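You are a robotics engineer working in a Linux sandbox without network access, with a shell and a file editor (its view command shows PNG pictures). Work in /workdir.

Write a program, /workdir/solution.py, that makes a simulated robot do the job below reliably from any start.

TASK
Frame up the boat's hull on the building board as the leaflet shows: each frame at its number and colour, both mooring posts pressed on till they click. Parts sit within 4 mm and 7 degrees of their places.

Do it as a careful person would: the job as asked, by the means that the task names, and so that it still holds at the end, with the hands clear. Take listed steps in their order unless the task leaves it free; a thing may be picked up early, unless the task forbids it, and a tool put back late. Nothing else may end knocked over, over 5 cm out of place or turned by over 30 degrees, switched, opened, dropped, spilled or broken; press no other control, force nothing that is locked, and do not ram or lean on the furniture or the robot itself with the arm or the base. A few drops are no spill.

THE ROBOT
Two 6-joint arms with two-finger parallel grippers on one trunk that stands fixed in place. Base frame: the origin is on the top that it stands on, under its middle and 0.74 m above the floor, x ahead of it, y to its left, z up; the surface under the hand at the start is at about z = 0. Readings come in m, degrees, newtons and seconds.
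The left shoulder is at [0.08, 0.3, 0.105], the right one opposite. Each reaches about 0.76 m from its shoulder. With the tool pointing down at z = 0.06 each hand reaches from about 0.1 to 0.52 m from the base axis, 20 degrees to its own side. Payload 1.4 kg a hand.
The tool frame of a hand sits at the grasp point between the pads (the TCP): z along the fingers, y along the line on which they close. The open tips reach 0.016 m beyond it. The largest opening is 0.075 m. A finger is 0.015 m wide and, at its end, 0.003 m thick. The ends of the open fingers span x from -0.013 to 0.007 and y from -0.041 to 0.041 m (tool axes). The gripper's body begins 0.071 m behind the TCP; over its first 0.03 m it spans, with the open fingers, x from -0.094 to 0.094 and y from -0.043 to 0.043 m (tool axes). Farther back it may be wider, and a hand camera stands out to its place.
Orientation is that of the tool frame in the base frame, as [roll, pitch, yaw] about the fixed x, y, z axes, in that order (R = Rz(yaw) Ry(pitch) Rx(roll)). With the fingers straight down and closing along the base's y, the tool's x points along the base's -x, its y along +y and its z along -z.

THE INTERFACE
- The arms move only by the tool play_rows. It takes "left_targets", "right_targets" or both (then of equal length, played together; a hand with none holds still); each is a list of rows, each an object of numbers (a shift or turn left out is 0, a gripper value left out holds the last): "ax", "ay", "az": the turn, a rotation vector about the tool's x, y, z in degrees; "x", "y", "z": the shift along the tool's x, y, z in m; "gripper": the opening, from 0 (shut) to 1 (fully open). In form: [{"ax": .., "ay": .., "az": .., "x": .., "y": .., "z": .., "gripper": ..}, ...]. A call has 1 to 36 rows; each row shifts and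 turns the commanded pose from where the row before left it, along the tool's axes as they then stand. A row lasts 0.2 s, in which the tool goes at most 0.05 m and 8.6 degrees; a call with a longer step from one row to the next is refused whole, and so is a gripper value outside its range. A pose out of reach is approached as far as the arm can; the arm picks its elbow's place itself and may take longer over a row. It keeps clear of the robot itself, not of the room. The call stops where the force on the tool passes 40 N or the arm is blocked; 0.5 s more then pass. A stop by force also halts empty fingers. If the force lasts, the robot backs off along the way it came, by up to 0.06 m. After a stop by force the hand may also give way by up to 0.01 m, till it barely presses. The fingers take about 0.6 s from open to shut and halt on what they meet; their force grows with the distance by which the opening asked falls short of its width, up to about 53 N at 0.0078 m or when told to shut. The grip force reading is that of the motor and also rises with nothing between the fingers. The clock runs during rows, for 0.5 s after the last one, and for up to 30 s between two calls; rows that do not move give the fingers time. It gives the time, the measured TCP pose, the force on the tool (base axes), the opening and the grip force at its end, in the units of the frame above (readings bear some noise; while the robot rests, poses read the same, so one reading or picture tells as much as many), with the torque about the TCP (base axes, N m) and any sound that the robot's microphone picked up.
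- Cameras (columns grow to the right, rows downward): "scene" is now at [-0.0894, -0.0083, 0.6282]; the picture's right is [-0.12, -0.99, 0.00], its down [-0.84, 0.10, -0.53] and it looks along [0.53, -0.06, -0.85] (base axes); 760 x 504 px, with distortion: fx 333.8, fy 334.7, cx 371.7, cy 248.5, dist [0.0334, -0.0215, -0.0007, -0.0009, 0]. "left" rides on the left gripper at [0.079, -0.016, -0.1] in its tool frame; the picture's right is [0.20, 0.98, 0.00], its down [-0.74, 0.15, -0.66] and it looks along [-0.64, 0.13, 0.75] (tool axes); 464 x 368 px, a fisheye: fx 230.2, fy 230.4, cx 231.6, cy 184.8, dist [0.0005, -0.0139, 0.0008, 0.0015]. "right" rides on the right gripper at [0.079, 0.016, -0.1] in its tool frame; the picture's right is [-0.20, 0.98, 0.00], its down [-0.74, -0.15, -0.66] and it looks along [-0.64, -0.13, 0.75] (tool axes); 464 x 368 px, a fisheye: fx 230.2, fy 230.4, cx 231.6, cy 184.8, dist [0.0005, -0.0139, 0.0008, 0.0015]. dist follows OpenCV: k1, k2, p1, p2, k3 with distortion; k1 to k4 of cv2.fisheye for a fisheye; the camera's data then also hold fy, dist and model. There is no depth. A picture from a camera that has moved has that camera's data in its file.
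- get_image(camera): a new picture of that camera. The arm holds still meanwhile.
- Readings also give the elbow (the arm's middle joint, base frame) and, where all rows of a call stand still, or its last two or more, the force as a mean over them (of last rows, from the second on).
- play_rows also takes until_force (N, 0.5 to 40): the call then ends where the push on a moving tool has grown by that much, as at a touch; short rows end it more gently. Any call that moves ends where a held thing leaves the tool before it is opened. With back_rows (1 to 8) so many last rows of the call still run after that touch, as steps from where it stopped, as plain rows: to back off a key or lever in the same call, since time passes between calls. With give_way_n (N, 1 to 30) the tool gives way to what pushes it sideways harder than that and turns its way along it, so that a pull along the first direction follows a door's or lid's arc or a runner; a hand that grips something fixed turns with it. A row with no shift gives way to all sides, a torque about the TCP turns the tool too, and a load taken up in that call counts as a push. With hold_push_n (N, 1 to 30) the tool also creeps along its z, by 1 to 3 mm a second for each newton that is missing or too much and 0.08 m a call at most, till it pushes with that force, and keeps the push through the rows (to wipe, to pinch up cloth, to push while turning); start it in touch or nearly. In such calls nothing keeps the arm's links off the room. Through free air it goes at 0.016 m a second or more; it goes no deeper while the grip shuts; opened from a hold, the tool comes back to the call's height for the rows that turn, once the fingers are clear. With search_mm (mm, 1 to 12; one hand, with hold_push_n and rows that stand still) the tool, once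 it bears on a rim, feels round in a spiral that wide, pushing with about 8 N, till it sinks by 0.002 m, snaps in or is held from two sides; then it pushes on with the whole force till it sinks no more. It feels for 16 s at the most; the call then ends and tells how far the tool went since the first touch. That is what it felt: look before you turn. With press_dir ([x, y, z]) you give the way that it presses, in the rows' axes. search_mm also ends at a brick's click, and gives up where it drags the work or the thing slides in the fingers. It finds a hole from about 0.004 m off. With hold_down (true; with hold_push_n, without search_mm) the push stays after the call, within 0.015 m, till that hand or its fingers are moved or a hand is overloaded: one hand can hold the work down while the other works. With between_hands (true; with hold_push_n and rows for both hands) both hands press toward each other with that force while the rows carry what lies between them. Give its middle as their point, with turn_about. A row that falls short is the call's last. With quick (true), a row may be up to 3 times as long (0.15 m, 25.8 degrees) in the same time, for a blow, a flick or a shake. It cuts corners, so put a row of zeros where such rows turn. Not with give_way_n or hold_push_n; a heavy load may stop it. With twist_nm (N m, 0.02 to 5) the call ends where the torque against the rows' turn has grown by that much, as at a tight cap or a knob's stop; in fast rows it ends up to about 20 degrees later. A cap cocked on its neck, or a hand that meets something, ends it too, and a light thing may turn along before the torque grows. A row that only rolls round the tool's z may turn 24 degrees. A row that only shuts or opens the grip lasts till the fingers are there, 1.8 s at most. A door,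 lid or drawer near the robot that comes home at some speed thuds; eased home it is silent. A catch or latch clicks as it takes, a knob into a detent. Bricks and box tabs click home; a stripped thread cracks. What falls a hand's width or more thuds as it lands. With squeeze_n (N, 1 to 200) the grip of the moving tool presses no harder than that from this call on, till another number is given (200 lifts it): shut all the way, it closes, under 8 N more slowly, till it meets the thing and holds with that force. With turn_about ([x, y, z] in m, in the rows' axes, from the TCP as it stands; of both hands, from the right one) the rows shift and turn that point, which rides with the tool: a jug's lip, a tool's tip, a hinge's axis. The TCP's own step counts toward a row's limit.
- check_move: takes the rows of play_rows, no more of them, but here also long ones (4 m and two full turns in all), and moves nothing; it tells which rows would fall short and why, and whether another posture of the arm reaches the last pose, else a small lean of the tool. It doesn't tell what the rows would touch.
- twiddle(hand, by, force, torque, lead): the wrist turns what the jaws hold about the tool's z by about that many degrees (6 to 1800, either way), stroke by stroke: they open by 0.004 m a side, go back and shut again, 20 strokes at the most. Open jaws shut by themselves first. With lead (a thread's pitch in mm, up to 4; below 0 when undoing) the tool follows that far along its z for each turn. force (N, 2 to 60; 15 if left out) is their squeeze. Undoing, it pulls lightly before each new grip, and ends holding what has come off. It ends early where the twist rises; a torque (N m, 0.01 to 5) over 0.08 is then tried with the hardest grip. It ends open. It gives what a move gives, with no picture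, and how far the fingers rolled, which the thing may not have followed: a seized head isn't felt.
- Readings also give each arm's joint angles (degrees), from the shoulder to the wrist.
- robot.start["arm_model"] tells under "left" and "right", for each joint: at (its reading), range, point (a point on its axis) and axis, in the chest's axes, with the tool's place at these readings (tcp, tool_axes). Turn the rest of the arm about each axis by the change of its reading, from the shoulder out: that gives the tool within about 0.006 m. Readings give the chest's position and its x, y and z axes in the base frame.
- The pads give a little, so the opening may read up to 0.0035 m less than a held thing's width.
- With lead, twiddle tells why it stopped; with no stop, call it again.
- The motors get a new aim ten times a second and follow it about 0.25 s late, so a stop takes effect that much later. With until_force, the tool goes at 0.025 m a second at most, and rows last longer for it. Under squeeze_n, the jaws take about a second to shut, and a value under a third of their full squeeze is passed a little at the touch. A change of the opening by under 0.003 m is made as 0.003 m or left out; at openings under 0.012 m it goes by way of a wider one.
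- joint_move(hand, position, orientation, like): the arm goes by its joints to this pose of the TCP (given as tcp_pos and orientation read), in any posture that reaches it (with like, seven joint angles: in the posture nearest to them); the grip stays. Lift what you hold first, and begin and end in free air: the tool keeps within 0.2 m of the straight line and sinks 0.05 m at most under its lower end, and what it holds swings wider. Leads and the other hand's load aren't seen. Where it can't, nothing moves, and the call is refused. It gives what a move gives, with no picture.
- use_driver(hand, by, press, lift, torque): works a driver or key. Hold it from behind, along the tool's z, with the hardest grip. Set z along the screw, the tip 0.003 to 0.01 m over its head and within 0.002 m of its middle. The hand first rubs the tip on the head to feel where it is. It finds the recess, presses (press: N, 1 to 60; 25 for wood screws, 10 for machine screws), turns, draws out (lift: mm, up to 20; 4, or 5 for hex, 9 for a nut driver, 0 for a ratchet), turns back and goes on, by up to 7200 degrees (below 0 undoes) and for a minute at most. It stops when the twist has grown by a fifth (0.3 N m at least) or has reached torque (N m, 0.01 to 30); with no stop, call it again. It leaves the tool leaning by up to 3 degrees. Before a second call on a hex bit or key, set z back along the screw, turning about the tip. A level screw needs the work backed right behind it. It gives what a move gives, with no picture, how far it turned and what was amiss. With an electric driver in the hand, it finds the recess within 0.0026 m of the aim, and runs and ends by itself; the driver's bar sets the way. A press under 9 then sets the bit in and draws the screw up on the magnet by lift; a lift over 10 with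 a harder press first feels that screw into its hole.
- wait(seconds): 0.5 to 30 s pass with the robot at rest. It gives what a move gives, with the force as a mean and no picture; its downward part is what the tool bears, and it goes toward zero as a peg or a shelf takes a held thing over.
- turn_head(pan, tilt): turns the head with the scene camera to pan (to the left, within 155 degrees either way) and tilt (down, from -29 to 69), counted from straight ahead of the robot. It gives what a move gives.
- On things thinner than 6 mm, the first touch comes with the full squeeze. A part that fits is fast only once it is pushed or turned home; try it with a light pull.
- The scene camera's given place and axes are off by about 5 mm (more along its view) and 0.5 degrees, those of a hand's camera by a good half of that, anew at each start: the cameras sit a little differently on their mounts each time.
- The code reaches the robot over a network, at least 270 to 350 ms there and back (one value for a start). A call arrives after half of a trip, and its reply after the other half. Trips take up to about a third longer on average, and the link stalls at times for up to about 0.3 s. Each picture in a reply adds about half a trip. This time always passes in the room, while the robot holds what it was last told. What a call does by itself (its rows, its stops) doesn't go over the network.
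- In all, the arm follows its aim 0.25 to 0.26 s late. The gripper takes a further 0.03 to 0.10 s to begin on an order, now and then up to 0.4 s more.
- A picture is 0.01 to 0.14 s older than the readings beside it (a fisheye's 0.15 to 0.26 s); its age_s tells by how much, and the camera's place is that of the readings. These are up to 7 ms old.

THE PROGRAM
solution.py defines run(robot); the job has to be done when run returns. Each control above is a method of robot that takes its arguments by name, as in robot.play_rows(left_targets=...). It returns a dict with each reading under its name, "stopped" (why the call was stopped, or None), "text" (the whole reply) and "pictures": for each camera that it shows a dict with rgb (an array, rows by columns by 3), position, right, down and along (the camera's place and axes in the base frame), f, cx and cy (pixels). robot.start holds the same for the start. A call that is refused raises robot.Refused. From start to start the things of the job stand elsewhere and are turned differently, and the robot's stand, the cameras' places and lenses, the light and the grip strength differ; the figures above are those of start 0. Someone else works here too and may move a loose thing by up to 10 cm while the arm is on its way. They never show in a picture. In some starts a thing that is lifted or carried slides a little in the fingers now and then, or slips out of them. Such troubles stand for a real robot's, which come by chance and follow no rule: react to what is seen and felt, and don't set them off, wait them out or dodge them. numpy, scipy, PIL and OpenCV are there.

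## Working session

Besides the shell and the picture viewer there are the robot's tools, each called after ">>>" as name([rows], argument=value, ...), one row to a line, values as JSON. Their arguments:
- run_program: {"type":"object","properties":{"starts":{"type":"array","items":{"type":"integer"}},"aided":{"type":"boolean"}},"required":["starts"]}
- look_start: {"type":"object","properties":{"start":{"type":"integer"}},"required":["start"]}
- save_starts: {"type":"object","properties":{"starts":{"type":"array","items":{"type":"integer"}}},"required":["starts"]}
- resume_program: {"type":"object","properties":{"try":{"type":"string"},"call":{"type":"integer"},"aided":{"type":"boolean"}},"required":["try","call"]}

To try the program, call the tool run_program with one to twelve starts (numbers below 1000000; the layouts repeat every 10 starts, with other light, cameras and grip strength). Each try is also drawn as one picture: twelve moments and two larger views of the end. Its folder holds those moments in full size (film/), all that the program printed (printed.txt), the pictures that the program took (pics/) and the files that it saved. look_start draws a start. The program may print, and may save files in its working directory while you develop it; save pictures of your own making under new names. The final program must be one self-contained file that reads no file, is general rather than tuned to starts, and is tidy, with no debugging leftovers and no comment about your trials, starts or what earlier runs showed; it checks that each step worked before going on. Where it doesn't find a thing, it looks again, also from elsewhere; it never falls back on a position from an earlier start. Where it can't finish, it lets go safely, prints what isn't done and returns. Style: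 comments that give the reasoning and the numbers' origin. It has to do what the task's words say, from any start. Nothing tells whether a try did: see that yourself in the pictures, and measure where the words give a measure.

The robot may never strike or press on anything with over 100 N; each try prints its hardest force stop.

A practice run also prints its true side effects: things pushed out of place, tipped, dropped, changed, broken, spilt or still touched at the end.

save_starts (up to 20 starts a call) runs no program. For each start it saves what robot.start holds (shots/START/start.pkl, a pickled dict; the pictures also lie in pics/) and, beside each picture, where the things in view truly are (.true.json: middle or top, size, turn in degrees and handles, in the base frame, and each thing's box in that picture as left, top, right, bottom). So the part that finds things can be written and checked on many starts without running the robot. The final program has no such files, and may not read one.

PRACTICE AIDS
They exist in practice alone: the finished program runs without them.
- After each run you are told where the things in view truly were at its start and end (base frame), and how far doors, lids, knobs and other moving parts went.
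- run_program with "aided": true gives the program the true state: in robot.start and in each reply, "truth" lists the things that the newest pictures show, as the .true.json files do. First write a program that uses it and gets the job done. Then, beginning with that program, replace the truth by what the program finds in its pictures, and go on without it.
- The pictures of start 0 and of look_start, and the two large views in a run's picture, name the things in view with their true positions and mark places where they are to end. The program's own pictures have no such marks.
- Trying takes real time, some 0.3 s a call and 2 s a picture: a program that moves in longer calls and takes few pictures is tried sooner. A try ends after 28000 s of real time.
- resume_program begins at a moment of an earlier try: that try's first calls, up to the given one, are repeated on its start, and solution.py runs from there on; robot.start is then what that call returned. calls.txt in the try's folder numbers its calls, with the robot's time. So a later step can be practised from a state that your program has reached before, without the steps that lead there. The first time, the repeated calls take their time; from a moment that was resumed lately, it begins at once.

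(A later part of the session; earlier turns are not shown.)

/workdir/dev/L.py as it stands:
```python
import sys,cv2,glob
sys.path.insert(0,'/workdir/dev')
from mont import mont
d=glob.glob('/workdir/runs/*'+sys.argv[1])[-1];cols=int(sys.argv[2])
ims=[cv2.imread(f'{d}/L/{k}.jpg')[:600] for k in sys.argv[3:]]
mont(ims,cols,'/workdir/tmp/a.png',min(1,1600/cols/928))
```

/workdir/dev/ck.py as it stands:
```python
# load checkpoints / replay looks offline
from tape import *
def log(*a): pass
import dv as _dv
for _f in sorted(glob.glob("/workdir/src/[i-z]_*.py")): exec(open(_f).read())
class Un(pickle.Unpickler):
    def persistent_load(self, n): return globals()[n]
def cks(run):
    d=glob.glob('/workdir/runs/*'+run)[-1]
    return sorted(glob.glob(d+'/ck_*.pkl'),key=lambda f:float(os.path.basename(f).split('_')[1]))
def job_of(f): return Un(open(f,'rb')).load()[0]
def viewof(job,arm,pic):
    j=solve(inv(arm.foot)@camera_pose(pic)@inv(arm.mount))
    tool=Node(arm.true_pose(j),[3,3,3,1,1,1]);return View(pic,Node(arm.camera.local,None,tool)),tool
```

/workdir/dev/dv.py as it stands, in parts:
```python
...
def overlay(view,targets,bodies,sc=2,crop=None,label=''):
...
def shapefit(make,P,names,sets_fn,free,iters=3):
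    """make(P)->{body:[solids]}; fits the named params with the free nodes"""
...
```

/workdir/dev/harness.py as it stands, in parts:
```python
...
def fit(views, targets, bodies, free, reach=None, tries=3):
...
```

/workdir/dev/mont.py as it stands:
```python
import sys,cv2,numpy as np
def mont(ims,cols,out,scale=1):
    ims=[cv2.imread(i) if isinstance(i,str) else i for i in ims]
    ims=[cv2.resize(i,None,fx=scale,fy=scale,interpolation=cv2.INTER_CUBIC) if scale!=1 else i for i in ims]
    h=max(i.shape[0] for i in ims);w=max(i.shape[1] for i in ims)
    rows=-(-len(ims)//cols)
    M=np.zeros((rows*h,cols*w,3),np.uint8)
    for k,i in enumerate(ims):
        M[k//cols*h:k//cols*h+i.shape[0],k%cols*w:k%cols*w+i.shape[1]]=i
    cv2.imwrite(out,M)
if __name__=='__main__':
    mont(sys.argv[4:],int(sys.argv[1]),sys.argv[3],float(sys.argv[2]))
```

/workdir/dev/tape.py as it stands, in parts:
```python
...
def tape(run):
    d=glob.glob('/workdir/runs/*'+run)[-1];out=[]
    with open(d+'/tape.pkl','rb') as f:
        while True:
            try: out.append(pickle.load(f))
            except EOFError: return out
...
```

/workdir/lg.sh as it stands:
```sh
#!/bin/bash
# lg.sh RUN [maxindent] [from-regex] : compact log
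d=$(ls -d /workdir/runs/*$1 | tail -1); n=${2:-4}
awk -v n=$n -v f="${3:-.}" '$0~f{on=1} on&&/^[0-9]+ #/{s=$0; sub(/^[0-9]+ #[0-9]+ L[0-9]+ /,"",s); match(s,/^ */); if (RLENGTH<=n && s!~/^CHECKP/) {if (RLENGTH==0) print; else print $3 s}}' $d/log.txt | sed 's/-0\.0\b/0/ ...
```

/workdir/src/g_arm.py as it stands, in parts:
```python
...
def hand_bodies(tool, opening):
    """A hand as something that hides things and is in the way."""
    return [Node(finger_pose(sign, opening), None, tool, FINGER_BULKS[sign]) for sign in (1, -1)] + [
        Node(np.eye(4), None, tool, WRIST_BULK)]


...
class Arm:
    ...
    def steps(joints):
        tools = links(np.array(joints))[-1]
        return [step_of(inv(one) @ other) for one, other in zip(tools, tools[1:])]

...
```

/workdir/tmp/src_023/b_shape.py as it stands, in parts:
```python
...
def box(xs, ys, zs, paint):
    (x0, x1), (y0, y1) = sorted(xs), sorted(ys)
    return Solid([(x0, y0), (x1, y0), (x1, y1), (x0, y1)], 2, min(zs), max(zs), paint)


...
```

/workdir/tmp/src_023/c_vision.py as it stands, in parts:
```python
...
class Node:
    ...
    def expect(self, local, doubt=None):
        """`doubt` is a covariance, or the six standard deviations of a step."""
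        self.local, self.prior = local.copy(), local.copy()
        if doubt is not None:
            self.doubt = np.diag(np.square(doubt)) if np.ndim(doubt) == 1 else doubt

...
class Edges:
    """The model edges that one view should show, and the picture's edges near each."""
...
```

```bash
cd /workdir; W=150 ./lg.sh 024_start14 4 CHECKPOINT | head -230
```

```text
0 #574 L227 PLAN first stringer right home 25 [-19.7 0 7.4] 0.81
L229 over [-2.4 2.6 -1.7]
L230 over [0.99 -0.42 0.22]
1034 #582 L230 closed 6.90 off [0.9 2.1 -0.4 0 -0.1 0.2]
L232 hover [1.6 0.3 2.0 0.1 0.8 0]
L233 peck [0.7 0.5 2.1 0.2 0.6 -0.1]
L233 gate 10 [-2.2 -0.8 5.6 -0.1 3.6 -0.2]
L235 peck [-1.4 -0.9 -0.6 0.1 0.2 -0.3]
L236 peck [-2.1 -0.8 3.1 -0.2 0.5 -0.3]
L237 peck [0.4 -1.9 -1.2 -0.6 0 -0.6]
L237 gate 0 [0.2 -4.4 -2.2 -0.7 3.1 -0.6]
L237 down [0.5 -4.0 -2.1 -0.7 3.1 -0.6]
1068 #603 L238 RESULT first stringer [0 -1.0 -2.4 1.1 0.1 -0.3]
1068 #604 L238 PLAN second stringer right home 40 [-18.4 0 8.1] 2.95
L240 over [-1.0 1.1 -2.3]
L241 over [1.4 1.3 0.5]
L242 over [-1.3 -0.1 -0.4]
1086 #614 L242 closed 6.90 off [0.3 1.1 -1.4 -0.2 0.1 0.2]
L244 hover [3.0 1.3 3.2 0.8 0.5 0.2]
L245 hover [1.1 -0.6 0.5 -0.2 -0.7 0]
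L245 gate 10 [-2.7 -0.8 5.9 -0.3 2.4 -0.1]
L247 peck [-1.5 -1.0 0.2 0 -0.8 -0.1]
L248 peck [-0.88 -0.84 0.56 -0.05 -0.87 -0.05]
L249 peck [-0.4 -1.5 -0.5 -0.3 -1.0 -0.2]
L249 gate 0 [-1.3 2.2 -1.5 0.8 2.4 -0.3]
L249 down [-1.0 2.8 -1.3 0.9 2.4 -0.3]
1119 #635 L250 RESULT second stringer [0 0.6 -2.1 0.8 0 0]
1119 #636 L250 PLAN foredeck right home 30 [-44.8 -0.9 14.2] 5.17
L252 over [0.7 -6.4 -1.1]
L253 over [-0.86 -0.73 0.67]
1135 #644 L253 closed 26.90 off [1.9 0.5 -1.3 0.3 0.3 0.3]
L255 hover [1.2 -0.3 7.3 0.4 0.3 -0.2]
L256 peck [-0.9 -1.3 -1.2 0.4 0.4 -0.1]
L257 peck [-1.2 -0.5 -0.3 0.6 0.5 -0.1]
L257 gate 15 [-0.9 0.3 12.4 0.7 0.5 -0.1]
L259 peck [-0.99 -0.54 -0.32 0.51 0.49 -0.19]
L260 peck [0.29 -0.23 0.52 0.97 0.63 -0.31]
L260 gate 4 [0.4 1.5 3.8 1.5 0.6 -0.5]
L261 STUCK [0.6 -0.1 4.3 2.9 0.6 -0.4]
L262 peck [0.8 -0.4 3.8 2.0 0.4 -0.4]
L263 peck [1.2 -0.3 0.8 1.4 0.4 -0.5]
L264 peck [0.6 -0.3 2.1 2.6 0.4 -0.6]
L265 peck [0.6 -0.4 1.3 2.6 0.4 -0.6]
L265 gate 4 [1.2 -0.2 3.7 3.2 -0.1 -0.9]
L266 STUCK [0.8 -0.1 4.3 3.5 -0.2 -0.7]
L267 peck [-0.3 -1.2 0.1 2.5 0.2 -0.5]
L268 peck [-0.4 -1.1 -0.3 2.4 0.4 -0.4]
L269 peck [-0.2 -1.1 -0.4 2.2 0.5 -0.5]
L270 peck [0.2 -1.1 0.1 2.1 0.5 -0.5]
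L270 gate 4 [0.3 0 3.4 2.2 0.4 -0.6]
L271 STUCK [0.5 -0.1 4.3 2.3 0.1 -0.7]
L272 peck [0.5 0.6 -1.6 1.8 0.1 -0.6]
L273 peck [0.3 0.5 -0.4 1.9 0.1 -0.7]
L273 gate 4 [1.1 0 3.5 2.4 -0.1 -0.9]
L274 STUCK [0.5 -0.1 4.4 2.9 0 -0.7]
L275 peck [-0.6 -0.3 0.6 2.4 0.2 -0.7]
L276 peck [-0.7 -0.2 0.2 2.3 0.3 -0.6]
L277 peck [0.2 -0.3 -0.5 2.1 0.2 -0.8]
L277 gate 4 [1.3 -0.3 3.3 2.5 0.1 -0.9]
L278 STUCK [1.3 0 4.3 3.1 0.3 -0.8]
L279 peck [1.4 -0.4 1.3 2.2 0.1 -0.8]
L280 peck [1.2 -0.4 1.2 2.2 0.2 -0.7]
L281 peck [0.9 -0.4 0.1 1.8 0.1 -0.8]
L282 peck [0.7 -0.3 0.4 2.0 0.2 -0.8]
L282 gate 4 [1.1 0.2 3.6 2.4 -0.3 -1.1]
L283 STUCK [-0.1 -0.1 4.3 2.5 -0.5 -1.0]
L284 peck [-1.7 -1.2 -0.4 1.8 0 -0.9]
L285 peck [-1.3 -1.3 -1.6 1.3 0.2 -0.8]
L286 peck [-0.5 -1.2 -1.6 1.2 0.3 -0.9]
L287 peck [-0.2 -1.3 0.8 1.2 0.3 -0.9]
L287 gate 4 [1.6 -0.1 3.1 1.4 0.2 -1.1]
L288 STUCK [1.4 -0.2 4.3 1.7 0.3 -0.9]
L289 peck [2.1 0.5 0.2 1.1 0.2 -0.9]
L290 peck [1.6 0.3 -0.1 1.0 0.1 -1.0]
L291 peck [1.0 0.6 -1.5 1.0 -0.1 -0.9]
L292 peck [0.6 0.5 0.9 1.1 0 -1.0]
L292 gate 4 [1.1 0.2 3.6 1.7 -0.7 -1.3]
L293 STUCK [-0.4 -0.1 4.3 1.9 -0.7 -0.9]
L294 peck [-2.6 0.6 -0.8 1.3 -0.1 -0.8]
L295 peck [-1.8 0.5 -1.5 1.1 0.2 -0.8]
L296 peck [-0.6 0.5 -0.4 1.4 0.2 -1.1]
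L297 peck [-0.1 0.6 0.9 1.5 0.4 -1.0]
L297 gate 4 [0.9 -0.2 3.2 2.1 0.5 -1.1]
L298 STUCK [0.9 -0.2 4.3 2.3 0.5 -0.9]
L300 hover [4.1 -2.4 0.9 0.1 -0.1 -0.2]
L301 hover [0.9 -1.1 0.9 0.1 0 -0.1]
L302 peck [-0.4 0.4 2.1 0.5 0.1 0]
L302 gate 15 [-0.4 -0.9 9.7 0.2 -0.1 0]
L303 peck [0.2 -1.4 1.5 1.0 0.3 0.1]
L304 peck [0 -1.2 0.5 1.0 0.3 -0.1]
L305 peck [-0.7 -1.4 1.5 1.9 0.3 -0.2]
L306 peck [-0.7 -1.3 0.4 1.8 0.3 -0.1]
L306 gate 4 [-1.3 -0.4 3.7 2.1 0.1 -0.3]
L307 STUCK [-1.4 -0.3 4.4 2.2 -0.1 -0.3]
L308 peck [0.2 -2.3 0.4 1.4 0.1 -0.4]
L309 peck [1.0 -2.3 -1.4 1.0 -0.1 -0.6]
L310 peck [0.7 -2.3 -0.9 0.6 0 -0.4]
L311 peck [0.4 -2.3 -0.3 0.2 -0.2 -0.4]
L311 gate 4 [0.4 0 3.1 0.4 -0.3 -0.6]
L312 STUCK [0.6 -0.2 4.3 0.9 -0.3 -0.6]
L313 peck [0.3 1.3 -0.9 0.5 -0.3 -0.5]
L314 peck [0.3 1.4 -1.4 0.5 -0.3 -0.5]
L315 peck [0.3 1.4 -1.4 0.6 -0.2 -0.5]
L316 peck [0.2 1.3 -0.7 0.6 -0.2 -0.5]
L316 gate 4 [0 -0.4 3.8 1.5 -0.2 -0.6]
L317 STUCK [0.2 -0.3 4.4 1.5 -0.2 -0.5]
L318 peck [-1.8 -0.3 4.4 1.5 0.1 -0.4]
L319 peck [-0.4 -0.5 -0.2 1.2 0.1 -0.6]
L319 gate 4 [1.6 -0.5 3.5 1.6 0.1 -0.7]
L320 STUCK [1.7 -0.3 4.3 1.8 0.1 -0.7]
L321 peck [2.8 -0.6 1.4 1.0 -0.2 -0.6]
L322 peck [1.7 -0.5 0.1 0.7 -0.2 -0.5]
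L323 peck [0.48 -0.44 -0.86 0.62 -0.27 -0.50]
L323 gate 4 [0 0.4 3.5 1.2 -1.1 -0.9]
L324 STUCK [-1.3 -0.2 4.4 1.5 -1.2 -0.5]
L325 peck [-3.1 -0.5 2.2 1.1 -0.3 -0.3]
L326 peck [-2.3 -0.4 -1.5 0.8 0.1 -0.3]
L327 peck [-0.5 -0.4 -1.3 0.5 0.3 -0.5]
L328 peck [0.1 -0.4 -1.5 0.4 0.2 -0.6]
L328 gate 4 [0.3 -0.5 3.5 0.7 0 -0.7]
L329 STUCK [0.3 -0.3 4.4 1.0 0.1 -0.6]
L330 peck [0.6 -1.4 2.1 0.6 0.1 -0.8]
L331 peck [0.9 -1.3 -1.4 0.2 0 -0.6]
L332 peck [0.9 -1.4 1.8 0.1 0 -0.7]
L333 peck [0.9 -1.3 -1.6 -0.3 -0.2 -0.6]
L333 gate 4 [1.5 -0.2 3.6 0 -0.3 -0.8]
L334 STUCK [1.0 -0.3 4.3 0.2 -0.3 -0.6]
L335 peck [0.21 0.35 -0.75 -0.20 -0.17 -0.52]
L335 gate 4 [0.7 -0.4 3.5 0.4 -0.2 -0.7]
L336 STUCK [0.3 -0.3 4.3 0.7 -0.2 -0.6]
L337 peck [-0.68 -0.41 0.77 -0.02 -0.06 -0.57]
L338 peck [-0.31 -0.40 -0.43 -0.23 -0.08 -0.66]
L338 gate 4 [1.0 -0.4 3.4 0.2 -0.1 -0.8]
L339 STUCK [0.8 -0.4 4.4 0.4 -0.1 -0.6]
L341 hover [4.4 -1.6 -0.1 0.2 -0.2 -0.4]
L342 hover [1.3 0.2 -0.5 0.1 0.2 0.3]
L342 gate 15 [-0.6 -0.8 10.9 0.1 0.2 0.2]
L343 peck [-0.5 -0.5 2.2 0.3 0.3 0.2]
L344 peck [-0.5 -0.4 1.3 0.4 0.4 0.3]
L344 gate 4 [-0.35 -0.48 0.49 0.42 0.07 0.08]
L344 down [0.01 -0.26 -0.26 0.61 0.17 0.13]
1443 #835 L345 RESULT foredeck [0.28 -0.30 0.27 -0.05 0.18 -0.54]
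1443 #836 L345 PLAN afterdeck left home 25 [44.8 -0.4 13.9] 1.33
L347 over [0 2.1 -5.6]
L348 over [1.4 0.3 0.4]
1466 #846 L348 closed 27.10 off [-0.8 -1.1 -1.5 0.2 0.2 0.2]
L350 hover [0 -1.4 7.1 0.7 -0.1 0.1]
L351 peck [-0.1 0 1.2 0.8 -0.2 0]
L351 gate 15 [-0.3 -0.2 10.7 0.8 -0.2 -0.1]
L352 peck [-0.55 -0.32 0.34 0.98 -0.04 0.01]
L353 peck [-0.3 0.4 1.4 1.0 -0.3 0]
L353 gate 4 [-0.06 -0.05 0.96 0.88 -0.30 -0.18]
L353 down [0.4 0.3 -0.1 1.3 -0.4 -0.4]
1495 #864 L354 RESULT afterdeck [-0.24 0.23 0.09 -0.07 -0.19 -0.08]
1495 #865 L354 PLAN second post left home 25 [0.3 0 13.4] 1.80
L356 over [-5.1 -0.2 -2.1]
L357 over [-1.7 -0.7 -0.3]
L358 over [-0.1 0.3 1.3]
1513 #875 L358 closed 14.90 off [-0.2 0.1 -1.8 0.1 0.1 0.3]
L360 hover [-1.8 -1.6 6.9 0.3 -0.9 0]
L361 peck [0.2 0.5 3.5 0.5 -1.2 0]
L362 peck [0.4 0.6 0.5 0.5 -1.1 0]
L363 peck [-0.6 0.3 0 0.8 -1.8 0]
L364 peck [0.1 0.9 0.1 0.5 -1.1 0]
L364 gate 11 [2.8 0 12.1 0.6 -1.8 0]
L365 STUCK [0.1 0.7 13.1 1.4 -3.4 0]
L366 peck [0.2 1.2 1.0 0.5 -1.2 0]
L367 peck [-0.2 -0.4 0.1 0.7 -1.4 0]
L367 gate 11 [1.7 1.0 11.8 0.8 -2.1 0]
L368 STUCK [0 -0.5 13.0 1.6 -3.7 0]
L369 peck [0.7 -0.8 0.1 1.3 -2.4 0]
L370 peck [0.6 -0.4 0 0.7 -1.4 0]
L371 peck [0.2 -0.3 0 1.1 -2.2 0]
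L371 gate 11 [1.1 1.4 11.7 1.2 -2.9 0]
L372 STUCK [0.1 0.6 13.1 1.6 -3.8 0]
L373 peck [-0.6 1.5 0.1 0.5 -1.3 0]
L374 peck [-0.2 -0.5 -0.1 0.9 -1.7 0]
L374 gate 11 [1.4 -0.4 11.7 1.0 -2.4 0]
L375 STUCK [-0.4 -1.6 13.0 1.6 -3.5 0]
L376 peck [0.7 -0.4 0.1 0.5 -1.1 0]
L377 peck [0.1 -0.5 0.1 1.3 -2.5 0]
L377 gate 11 [1.6 0.5 11.9 1.4 -3.2 0]
L378 STUCK [1.3 -0.6 13.1 1.7 -3.9 0]
L379 peck [-0.4 -0.5 -0.1 1.2 -2.5 0]
L379 gate 11 [-0.7 -0.3 11.7 1.3 -3.0 0]
L380 STUCK [-1.3 -0.5 12.9 1.6 -3.7 0]
L381 peck [0.3 -0.3 0.2 1.2 -2.7 0]
L381 gate 11 [1.8 0.8 12.1 1.3 -3.2 0]
L382 STUCK [1.4 0.7 13.2 1.4 -3.5 0]
L383 peck [0.2 1.7 0 1.2 -2.2 0]
L384 peck [0.4 0.7 0 1.4 -2.3 0]
L385 peck [-0.2 -0.1 0.1 1.5 -2.5 0]
L385 gate 11 [-0.4 -1.3 12.0 1.5 -3.0 0]
L386 STUCK [-1.2 -1.2 13.0 1.7 -3.5 0]
L387 peck [-0.2 -0.2 0.2 1.5 -2.6 0]
L387 gate 11 [1.9 -2.2 12.1 1.5 -3.1 0]
L388 STUCK [1.0 -1.3 13.1 1.7 -3.5 0]
L389 peck [1.1 -2.4 -0.1 0.7 -1.1 0]
L390 peck [0.1 -1.3 0 1.2 -2.5 0]
L391 peck [1.2 -0.4 0.4 0.4 -1.2 0]
L392 peck [0.2 0 0 1.1 -2.2 0]
L392 gate 11 [-0.1 0.6 12.0 1.2 -3.0 0]
L393 STUCK [-0.7 0.9 12.9 1.4 -3.9 0]
L395 hover [1.8 -3.4 -0.3 -0.1 -0.3 0]
L396 hover [0.78 -0.45 0.72 0.31 0.09 0.00]
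L397 peck [-1.2 -0.2 0.3 1.0 -1.1 0]
L398 peck [1.4 0.9 1.5 0.4 -0.2 0]
L399 peck [-0.33 0.49 0.25 0.79 -0.80 -0.00]
L399 gate 11 [1.4 2.3 12.4 0.9 -1.6 0]
L400 STUCK [-0.3 2.5 13.2 1.5 -2.6 0]
L401 peck [-0.1 0.4 2.3 0.4 -0.2 0]
L401 gate 11 [1.6 -0.6 12.3 0.6 -1.1 0]
L402 STUCK [-0.4 -1.8 13.0 1.7 -2.6 0]
L403 peck [-0.61 -0.76 0.30 0.77 -0.48 -0.00]
L404 peck [0.4 -1.2 0.1 1.1 -1.7 0]
L405 peck [-0.8 0.2 0.2 1.1 -1.9 0]
L406 peck [1.0 1.2 0.1 1.1 -1.8 0]
L406 gate 11 [3.8 0.7 12.1 1.2 -2.7 0]
L407 STUCK [2.8 1.1 13.3 1.4 -3.1 0]
L408 peck [-1.3 -0.3 -0.8 0.3 -0.4 0]
L409 peck [1.5 0.5 1.6 0.2 -0.5 0]
L410 peck [-1.1 -0.4 -1.9 0.2 -0.6 0]
L411 peck [1.2 0.1 1.1 0.1 -0.5 0]
L411 gate 11 [0.9 0.7 12.0 0.3 -1.6 0]
L412 STUCK [-1.2 0.1 13.0 1.4 -3.0 0]
L413 peck [-1.1 0.5 0.3 0.5 -0.8 0]
L414 peck [0.01 0.35 0.20 0.38 -0.76 -0.00]
L414 gate 11 [1.9 1.0 12.2 0.6 -1.6 0]
L415 STUCK [0.1 0.3 13.1 1.4 -2.7 0]
L416 peck [-0.4 -0.2 0.3 0.8 -1.1 0]
```

```bash
cd /workdir && cat dev/Z.py | head -30; python3 dev/L.py 024_start14 2 238 250 358 364; tail -12 runs/024_start14/log.txt | cut -c1-200; grep TEXT runs/024_start14/log.txt | cut -c1-250
```

```text
import sys,cv2,glob
sys.path.insert(0,'/workdir/dev')
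from mont import mont
# Z.py RUN cols x0,y0,x1,y1 scale n...
d=glob.glob('/workdir/runs/*'+sys.argv[1])[-1];cols=int(sys.argv[2]);x0,y0,x1,y1=map(int,sys.argv[3].split(','));sc=float(sys.argv[4])
ims=[cv2.putText(cv2.resize(cv2.imread(f'{d}/L/{k}.jpg')[y0:y1,x0:x1],None,fx=sc,fy=sc,interpolation=cv2.INTER_CUBIC),k,(5,22),0,0.8,(0,255,255),2) for k in sys.argv[5:]]
mont(ims,cols,'/workdir/tmp/a.png',1)
  File "solution.py", line 900, in play
    self.note(self.robot.play_rows(**{self.side + "_targets": rows[first:first + 36]}, **options))
              ~~~~~~~~~~~~~~~~~~~~^^^^^^^^^^^^^^^^^^^^^^^^^^^^^^^^^^^^^^^^^^^^^^^^^^^^^^^^^^^^^^^
  File "solution.py", line 1684, in call
    r = getattr(DEV['robot'], name)(**kw); DEV['calls'] += 1; DEV['time'] = r.get('time') or DEV['time']
           ~~~~~~~~~~~~^^
Refused: row 1 steps farther than a row can; nothing moved

1842 #1081 L459   TEXT ['heard: snap']
1851 #1088 L459   TEXT ['stops so far: 1, the hardest at 46 N', 'stopped in row 2 (left hand): the force on the tool passed its limit at 46 N (the readings are from after the stop); the commanded pose is now the measured one']
```

View /workdir/tmp/a.png

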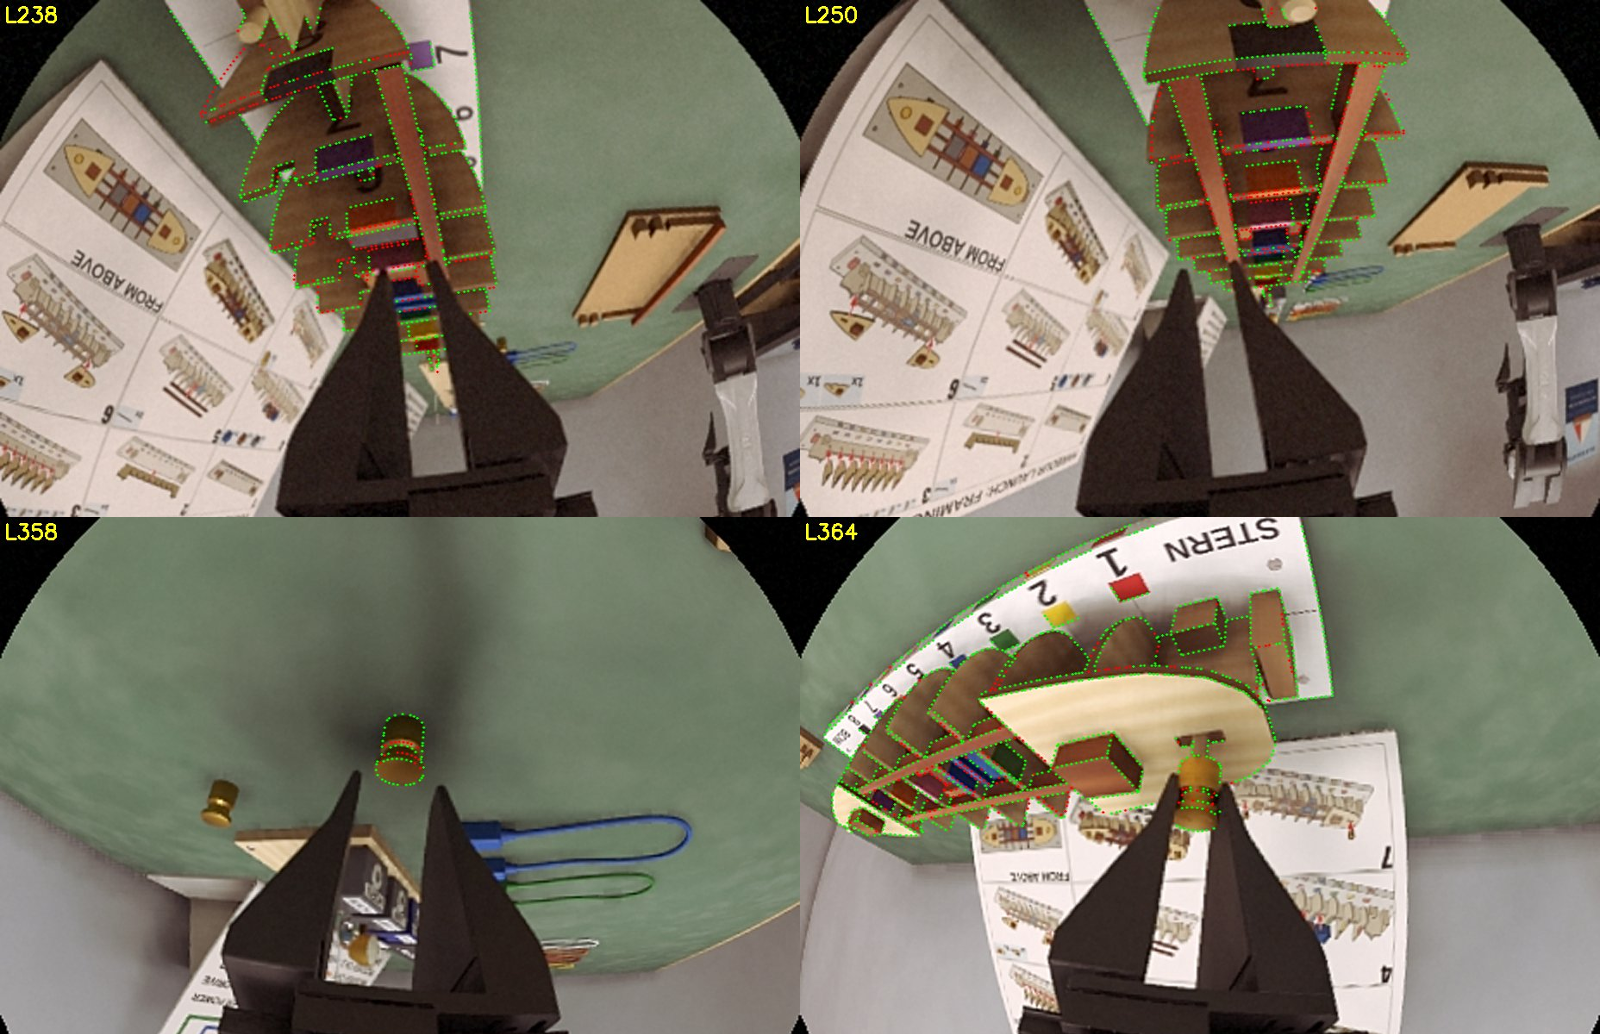

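```bash
cd /workdir && W=150 ./lg.sh 024_start14 4 CHECKPOINT | tail -n +231 | grep -v "peck\|gate" | tail -32;  W=150 ./lg.sh 024_start14 4 CHECKPOINT | tail -24 | head -10; python3 dev/Z.py 024_start14 3 380,200,560,400 2.8 364 365 372 457 458 459
```

```text
L417 STUCK [-0.2 0.7 13.0 1.4 -2.7 0]
L419 STUCK [-0.1 -1.0 13.0 1.6 -2.6 0]
L422 STUCK [0.8 -0.5 13.1 1.5 -2.8 0]
L427 STUCK [-1.1 0.3 13.1 1.4 -2.8 0]
L429 STUCK [1.1 1.2 13.2 1.4 -2.7 0]
L431 hover [-0.9 -5.6 0.4 0 -0.1 0]
L432 hover [-0.8 -1.2 -0.4 0 0.1 0]
L433 STUCK [-1.5 -1.2 13.1 1.1 -2.3 0]
L438 STUCK [0.4 -1.5 13.0 1.3 -2.7 0]
L441 STUCK [-0.7 0.5 13.0 1.3 -2.7 0]
L446 STUCK [-0.3 2.9 13.1 1.3 -2.5 0]
L450 STUCK [0.4 -2.0 13.1 1.7 -2.5 0]
L455 STUCK [2.3 -0.2 13.2 1.3 -2.2 0]
L459 TEXT ['heard: snap']
L459 press 3 [-1.9 -0.5 0.6 0.1 -0.4 0] [-2.0, 1.4, 17.2]
L459 press 6 [-1.4 -0.5 -0.4 0.1 -0.3 0] [-5.4, 3.3, 20.3]
L459 press 9 [-2.2 0 -3.5 0 0.1 0] [-5.1, 1.8, 24.1]
L459 press 12 [-2.9 -1.4 -8.0 -0.3 0.4 0] [-7.4, 3.1, 26.5]
L459 press 15 [-3.1 -1.1 -9.3 -0.5 0.5 0] [-7.9, 3.2, 31.5]
L459 press 18 [-3.0 -1.5 -10.6 -0.8 0.5 0] [-6.8, 2.7, 38.3]
L459 press 21 [-2.5 -1.5 -15.5 -1.0 0.8 0] [-7.9, 2.8, 36.1]
L459 TEXT ['stops so far: 1, the hardest at 46 N', 'stopped in row 2 (left hand): the force on the tool passed its limit at 46 N (the readings are fro
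L459 press 24 [0.5 -1.1 -6.1 -0.8 -0.6 0] [-3.9, 1.5, 13.2]
1851 #1088 L459 CRASH Traceback (most recent call last):
L449 gate 11 [1.5 -1.5 12.5 1.1 -1.9 0]
L450 STUCK [0.4 -2.0 13.1 1.7 -2.5 0]
L451 peck [0.6 -1.4 0.2 1.2 -1.6 0]
L452 peck [-0.4 -1.5 0.3 1.1 -1.5 0]
L453 peck [-0.5 -1.0 0.3 1.0 -1.6 0]
L454 peck [0.2 -0.2 0.2 1.1 -1.6 0]
L454 gate 11 [3.0 -0.8 11.9 1.1 -2.1 0]
L455 STUCK [2.3 -0.2 13.2 1.3 -2.2 0]
L456 peck [0.6 -0.7 0.2 1.0 -2.0 0]
L457 peck [-0.9 -0.3 -1.9 0.3 -0.6 0]
```

View /workdir/tmp/a.png

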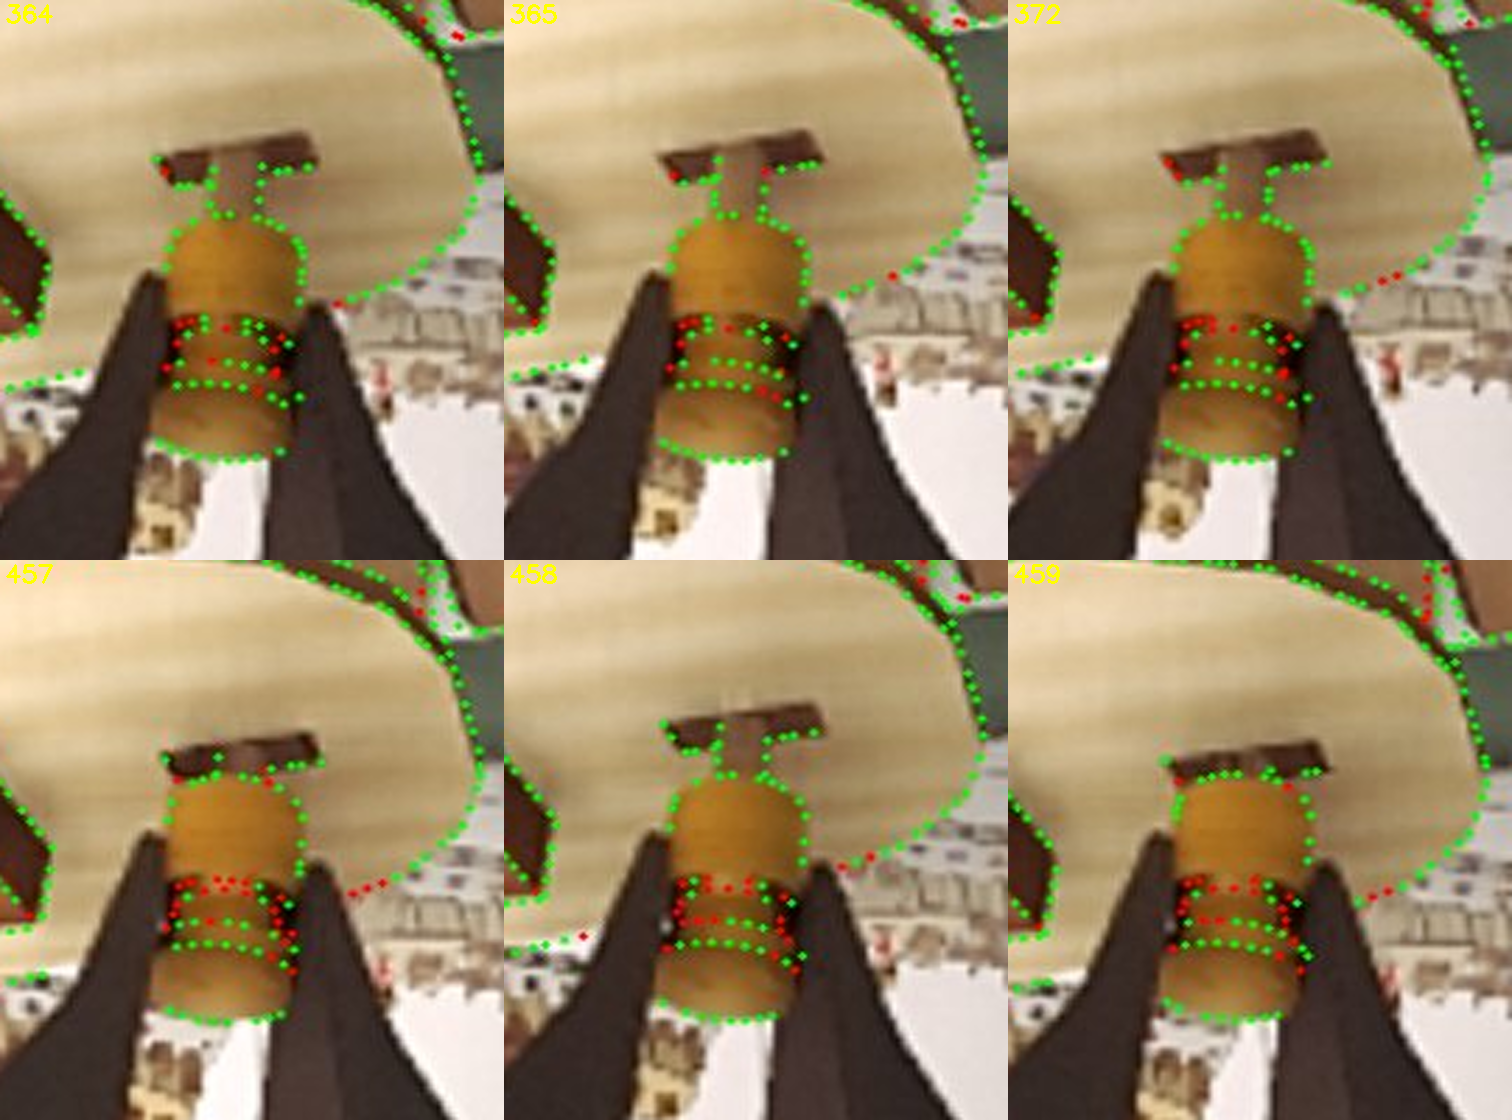

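```bash
cd /workdir && grep -n "L45[6-9] " runs/024_start14/log.txt | cut -c1-190 | head -14; sed -n 1,200p dev/dv.py | head -70
```

```text
539:1826 #1072 L456       watch (1.00,22) (0.87,965) tool [0.43 -0.09 0.73 -0.01 0.10 -0.00] palm [0.9 -0.1 0.2 0.1 -1.6 -0.0]
540:1826 #1072 L456   peck [0.6 -0.7 0.2 1.0 -2.0 -0.0]
541:1830 #1074 L457       watch (0.92,24) (0.87,968) tool [0.29 0.08 0.60 0.01 0.13 -0.05] palm [1.2 -0.1 -0.3 -0.1 -1.9 -0.0]
542:1830 #1074 L457   peck [-0.9 -0.3 -1.9 0.3 -0.6 -0.0]
543:1833 #1076 L458       watch (1.00,22) (0.86,968) tool [-0.06 0.28 0.03 -0.01 -0.04 -0.00] palm [0.9 -0.1 0.3 0.1 -1.5 -0.0]
544:1833 #1076 L458   peck [1.2 0.2 0.3 0.9 -1.7 -0.0]
545:1837 #1078 L459       watch (0.96,24) (0.87,962) tool [0.11 -0.66 0.29 0.08 0.09 0.01] palm [1.0 -0.1 0.1 0.1 -1.0 -0.0]
546:1837 #1078 L459   peck [-1.2 -0.1 -3.3 0.1 0.5 -0.0]
547:1839 #1079 L459   gate 11 [-2.2 -0.3 5.8 -0.1 0.4 -0.0]
548:1842 #1081 L459   TEXT ['heard: snap']
549:1842 #1081 L459   press 3 [-1.9 -0.5 0.6 0.1 -0.4 -0.0] [-2.0, 1.4, 17.2]
550:1843 #1082 L459   press 6 [-1.4 -0.5 -0.4 0.1 -0.3 -0.0] [-5.4, 3.3, 20.3]
551:1845 #1083 L459   press 9 [-2.2 0.0 -3.5 0.0 0.1 -0.0] [-5.1, 1.8, 24.1]
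552:1846 #1084 L459   press 12 [-2.9 -1.4 -8.0 -0.3 0.4 -0.0] [-7.4, 3.1, 26.5]
import sys,pickle,glob,os
os.environ['OPENBLAS_NUM_THREADS']='1'
sys.path.insert(0,'/workdir/dev')
for f in ['a_base','b_shape','c_vision','d_parts','e_kin','f_find','g_arm','h_plan']: exec(open(f'/workdir/src/{f}.py').read())
from mont import mont
np.set_printoptions(precision=2,suppress=True,linewidth=170)
def campose(pic):
    T=np.eye(4);U,_,V=np.linalg.svd(np.array([pic['right'],pic['down'],pic['along']]).T);T[:3,:3]=U@V;T[:3,3]=np.array(pic['position'])*1e3;return T
def toolpose(read,h):
    T=np.eye(4);T[:3,:3]=Rotation.from_euler('xyz',read[h+'_orientation'],degrees=True).as_matrix();T[:3,3]=np.array(read[h+'_tcp_pos'])*1e3;return T
def bright(rgb,g=0.75): return (255*(np.clip(rgb,0,255)[...,::-1]/255.)**g).astype(np.uint8)
def overlay(view,targets,bodies,sc=2,crop=None,label=''):
    im=cv2.resize(bright(view.rgb),None,fx=sc,fy=sc,interpolation=cv2.INTER_CUBIC)
    e=Edges(view,targets,bodies,3,2.5)
    a=e.agreement(np.zeros(len(e.pixel)),1.0).max(1)
    for p,q in zip(e.pixel,a):
        cv2.circle(im,tuple(np.round(((p+0.5)*sc-0.5)*16).astype(int)),14,(0,255,0) if q>0.15 else (0,0,255),-1,cv2.LINE_AA,4)
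    if crop: im=im[:int(crop*sc)]
    cv2.putText(im,label,(5,18),0,0.55,(0,255,255),2)
    return im
def ortho(view,T,xs,ys,res=0.25,grid=10,g=0.75):
    # picture of the x-y plane of frame T; x to the right, y up
    a,b=np.meshgrid(np.arange(xs[0],xs[1],res),np.arange(ys[1],ys[0],-res))
    px=view.project(apply(T,np.stack([a,b,0*a],-1)))
    im=bright(view.sample(px,view.rgb),g);im[~view.inside(px,0)]=0
    return gridded(im,xs,ys,res,grid)
def gridded(im,xs,ys,res,grid):
    o=im.copy()
    if grid:
        for x in np.arange(np.ceil(xs[0]/grid)*grid,xs[1],grid):
            k=int(round((x-xs[0])/res));cv2.line(o,(k,0),(k,o.shape[0]),(255,255,0),1)
        for y in np.arange(np.ceil(ys[0]/grid)*grid,ys[1],grid):
            k=int(round((ys[1]-y)/res));cv2.line(o,(0,k),(o.shape[1],k),(255,255,0),1)
        im=cv2.addWeighted(im,0.75,o,0.25,0)
        for x in np.arange(np.ceil(xs[0]/grid)*grid,xs[1],grid): cv2.putText(im,'%d'%x,(int((x-xs[0])/res)-8,12),0,0.38,(255,255,255),1)
        for y in np.arange(np.ceil(ys[0]/grid)*grid,ys[1],grid): cv2.putText(im,'%d'%y,(0,int((ys[1]-y)/res)+4),0,0.38,(255,255,255),1)
    return im
XZ=pose(ax=90)   # frame whose x,y are the parent's x,z
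YZ=np.array([[0,0,1,0],[1,0,0,0],[0,1,0,0],[0,0,0,1.]])
def shapefit(make,P,names,sets_fn,free,iters=3):
    """make(P)->{body:[solids]}; fits the named params with the free nodes"""
    def build(P):
        return {b:Shape(s) for b,s in make(P).items()}
    for it in range(iters):
        for b,s in build(P).items(): b.shape=s
        sets=sets_fn()
        # per-sample derivative of the local point by each param: via edge ends
        def ends(P):
            return {b:np.array([(e[0],e[1]) for so in s for e in so.edges()]) for b,s in make(P).items()}
        E0=ends(P);dE=[]
        for n in names:
            Q=dict(P);Q[n]+=0.01;E1=ends(Q);dE.append({b:(E1[b]-E0[b])/0.01 for b in E0})
        D=[]
        for e in sets:
            d=np.zeros((len(e.local),len(names),3))
            for i,b in enumerate(e.targets):
                if b not in E0: continue
                m=np.nonzero(e.which==i)[0]
                if not len(m): continue
                A=E0[b][:,0];V=E0[b][:,1]-A
                t=(((e.local[m][:,None]-A)*V).sum(-1)/(V*V).sum(-1)).clip(0,1)
                k=np.linalg.norm(A+t[...,None]*V-e.local[m][:,None],axis=-1).argmin(1);t=t[np.arange(len(m)),k][:,None]
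                for j in range(len(names)): d[m,j]=dE[j][b][k,0]*(1-t)+dE[j][b][k,1]*t
            D.append(d)
        tot=np.zeros(len(names))
        for width in [2,1.5,1,0.8,0.8]:
            st=np.concatenate([1/np.diag(n.doubt) for n in free]+[np.full(len(names),1/3.**2)])
            H=np.diag(st);g=-st*np.concatenate([step_of(inv(n.prior)@n.local) for n in free]+[tot])
            for e,d in zip(sets,D):
                if not len(e.local): continue
```

```bash
cd /workdir && sed -n 70,90p dev/dv.py; cat > dev/m_str.py <<'E'
from ck import *
T=tape('024_start14');pics=[(kw['camera'],r['pictures'][kw['camera']]) for n,kw,r in T if n=='get_image']
C=cks('024_start14');job=job_of(C[-1]);print(len(pics),[os.path.basename(c)[:9] for c in C])
arm={a.side:a for a in job.arms}
ids=[238,250,254,345,349,354,359]
for part in job.parts: print(part.name,part.done,end='; ')
views=[];free=[]
boat=job.boat()
ims=[]
for L in (250,354,359,345):
    h,p=pics[L-228];v,tool=viewof(job,arm[h],p)
    B=[b for b in boat if not(L<345 and b in job.steps[4]) and not (L<354 and b is job.steps[4][0])]
    fing=hand_bodies(tool,20)[:2]
    r=fit([v],B,B+fing,[tool]);
    s=job.stringers
    P=dict(w=4.,lo=0.,hi=10.)
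    mk=lambda P:{b:[box((-237,37),(-P['w'],P['w']),(P['lo'],P['hi']),'cedar')] for b in s}
    for b in s: b.expect(b.seat.local,[0.5,0.7,0.01,0.5,0.01,0.2])
    print(L,h,shapefit(mk,P,['w','lo','hi'],lambda:[Edges(v,B,B+fing,5)],[tool,job.keel]+s),P)
    ims.append(overlay(v,B,B+fing,3)[:700,200:1000])
mont(ims,2,'../tmp/a.png',1)
E
cd dev && python3 m_str.py
```

```text
                if not len(e.local): continue
                moved,J=e.linearise(free);Js=np.zeros((len(moved),len(names)));l0=e.local
                G=[]
                for ax in np.eye(3):
                    e.local=l0+0.01*ax;G.append((e.linearise([])[0]-moved)/0.01)
                e.local=l0;Js=(d*np.stack(G,1)[:,None]).sum(-1);J=np.hstack([J,Js])
                sh=e.agreement(moved,width);sh*=e.quality.clip(0,.5)*2/(sh.sum(1,keepdims=True)+0.08)
                H+=J.T@(J*sh.sum(1)[:,None]);g+=J.T@(sh*(e.place-moved[:,None])).sum(1)
            x=np.linalg.solve(H,g)
            for n,s in zip(free,x[:6*len(free)].reshape(-1,6)): n.local=n.local@pose(*s)
            dx=x[6*len(free):];tot+=dx
            for e,d in zip(sets,D): e.local=e.local+(d*dx[:,None]).sum(1)
        for n,v in zip(names,tot): P[n]+=v
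    for b,s in build(P).items(): b.shape=s
    sd=np.sqrt(np.diag(np.linalg.inv(H)))[6*len(free):]
    print(', '.join(f'{n}={P[n]:.2f}({s:.2f})' for n,s in zip(names,sd)))
    return P
COL=['red','yellow','green','blue','pink','orange','purple','black']
BEAMS=[2*s[-1] for s in SECTIONS]
232 ['ck_1019.9', 'ck_1069.2', 'ck_1120.4', 'ck_1444.7', 'ck_1496.7']
keel True; frame 1 True; frame 2 True; frame 3 True; frame 4 True; frame 5 True; frame 6 True; frame 7 True; frame 8 True; servo bed True; motor bed True; ballast saddle True; first stringer True; second stringer True; afterdeck True; foredeck True; first post False; second post False; w=3.83(0.10), lo=-0.99(0.74), hi=9.31(0.37)
250 right {'w': np.float64(3.8310932609830797), 'lo': np.float64(-0.9913878931186966), 'hi': np.float64(9.308301227360584)} {'w': np.float64(3.8310932609830797), 'lo': np.float64(-0.9913878931186966), 'hi': np.float64(9.308301227360584)}
w=4.06(0.10), lo=0.00(0.60), hi=9.54(0.54)
354 left {'w': np.float64(4.0600070125176675), 'lo': np.float64(0.0027216296891869954), 'hi': np.float64(9.536179239596558)} {'w': np.float64(4.0600070125176675), 'lo': np.float64(0.0027216296891869954), 'hi': np.float64(9.536179239596558)}
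w=4.05(0.20), lo=0.36(0.79), hi=9.74(0.59)
359 left {'w': np.float64(4.0479127408047555), 'lo': np.float64(0.3617374323328972), 'hi': np.float64(9.738118901113891)} {'w': np.float64(4.0479127408047555), 'lo': np.float64(0.3617374323328972), 'hi': np.float64(9.738118901113891)}
w=4.08(0.12), lo=0.16(0.47), hi=9.52(0.42)
345 right {'w': np.float64(4.0757139497577075), 'lo': np.float64(0.15682782690411087), 'hi': np.float64(9.51694777056082)} {'w': np.float64(4.0757139497577075), 'lo': np.float64(0.15682782690411087), 'hi': np.float64(9.51694777056082)}
```

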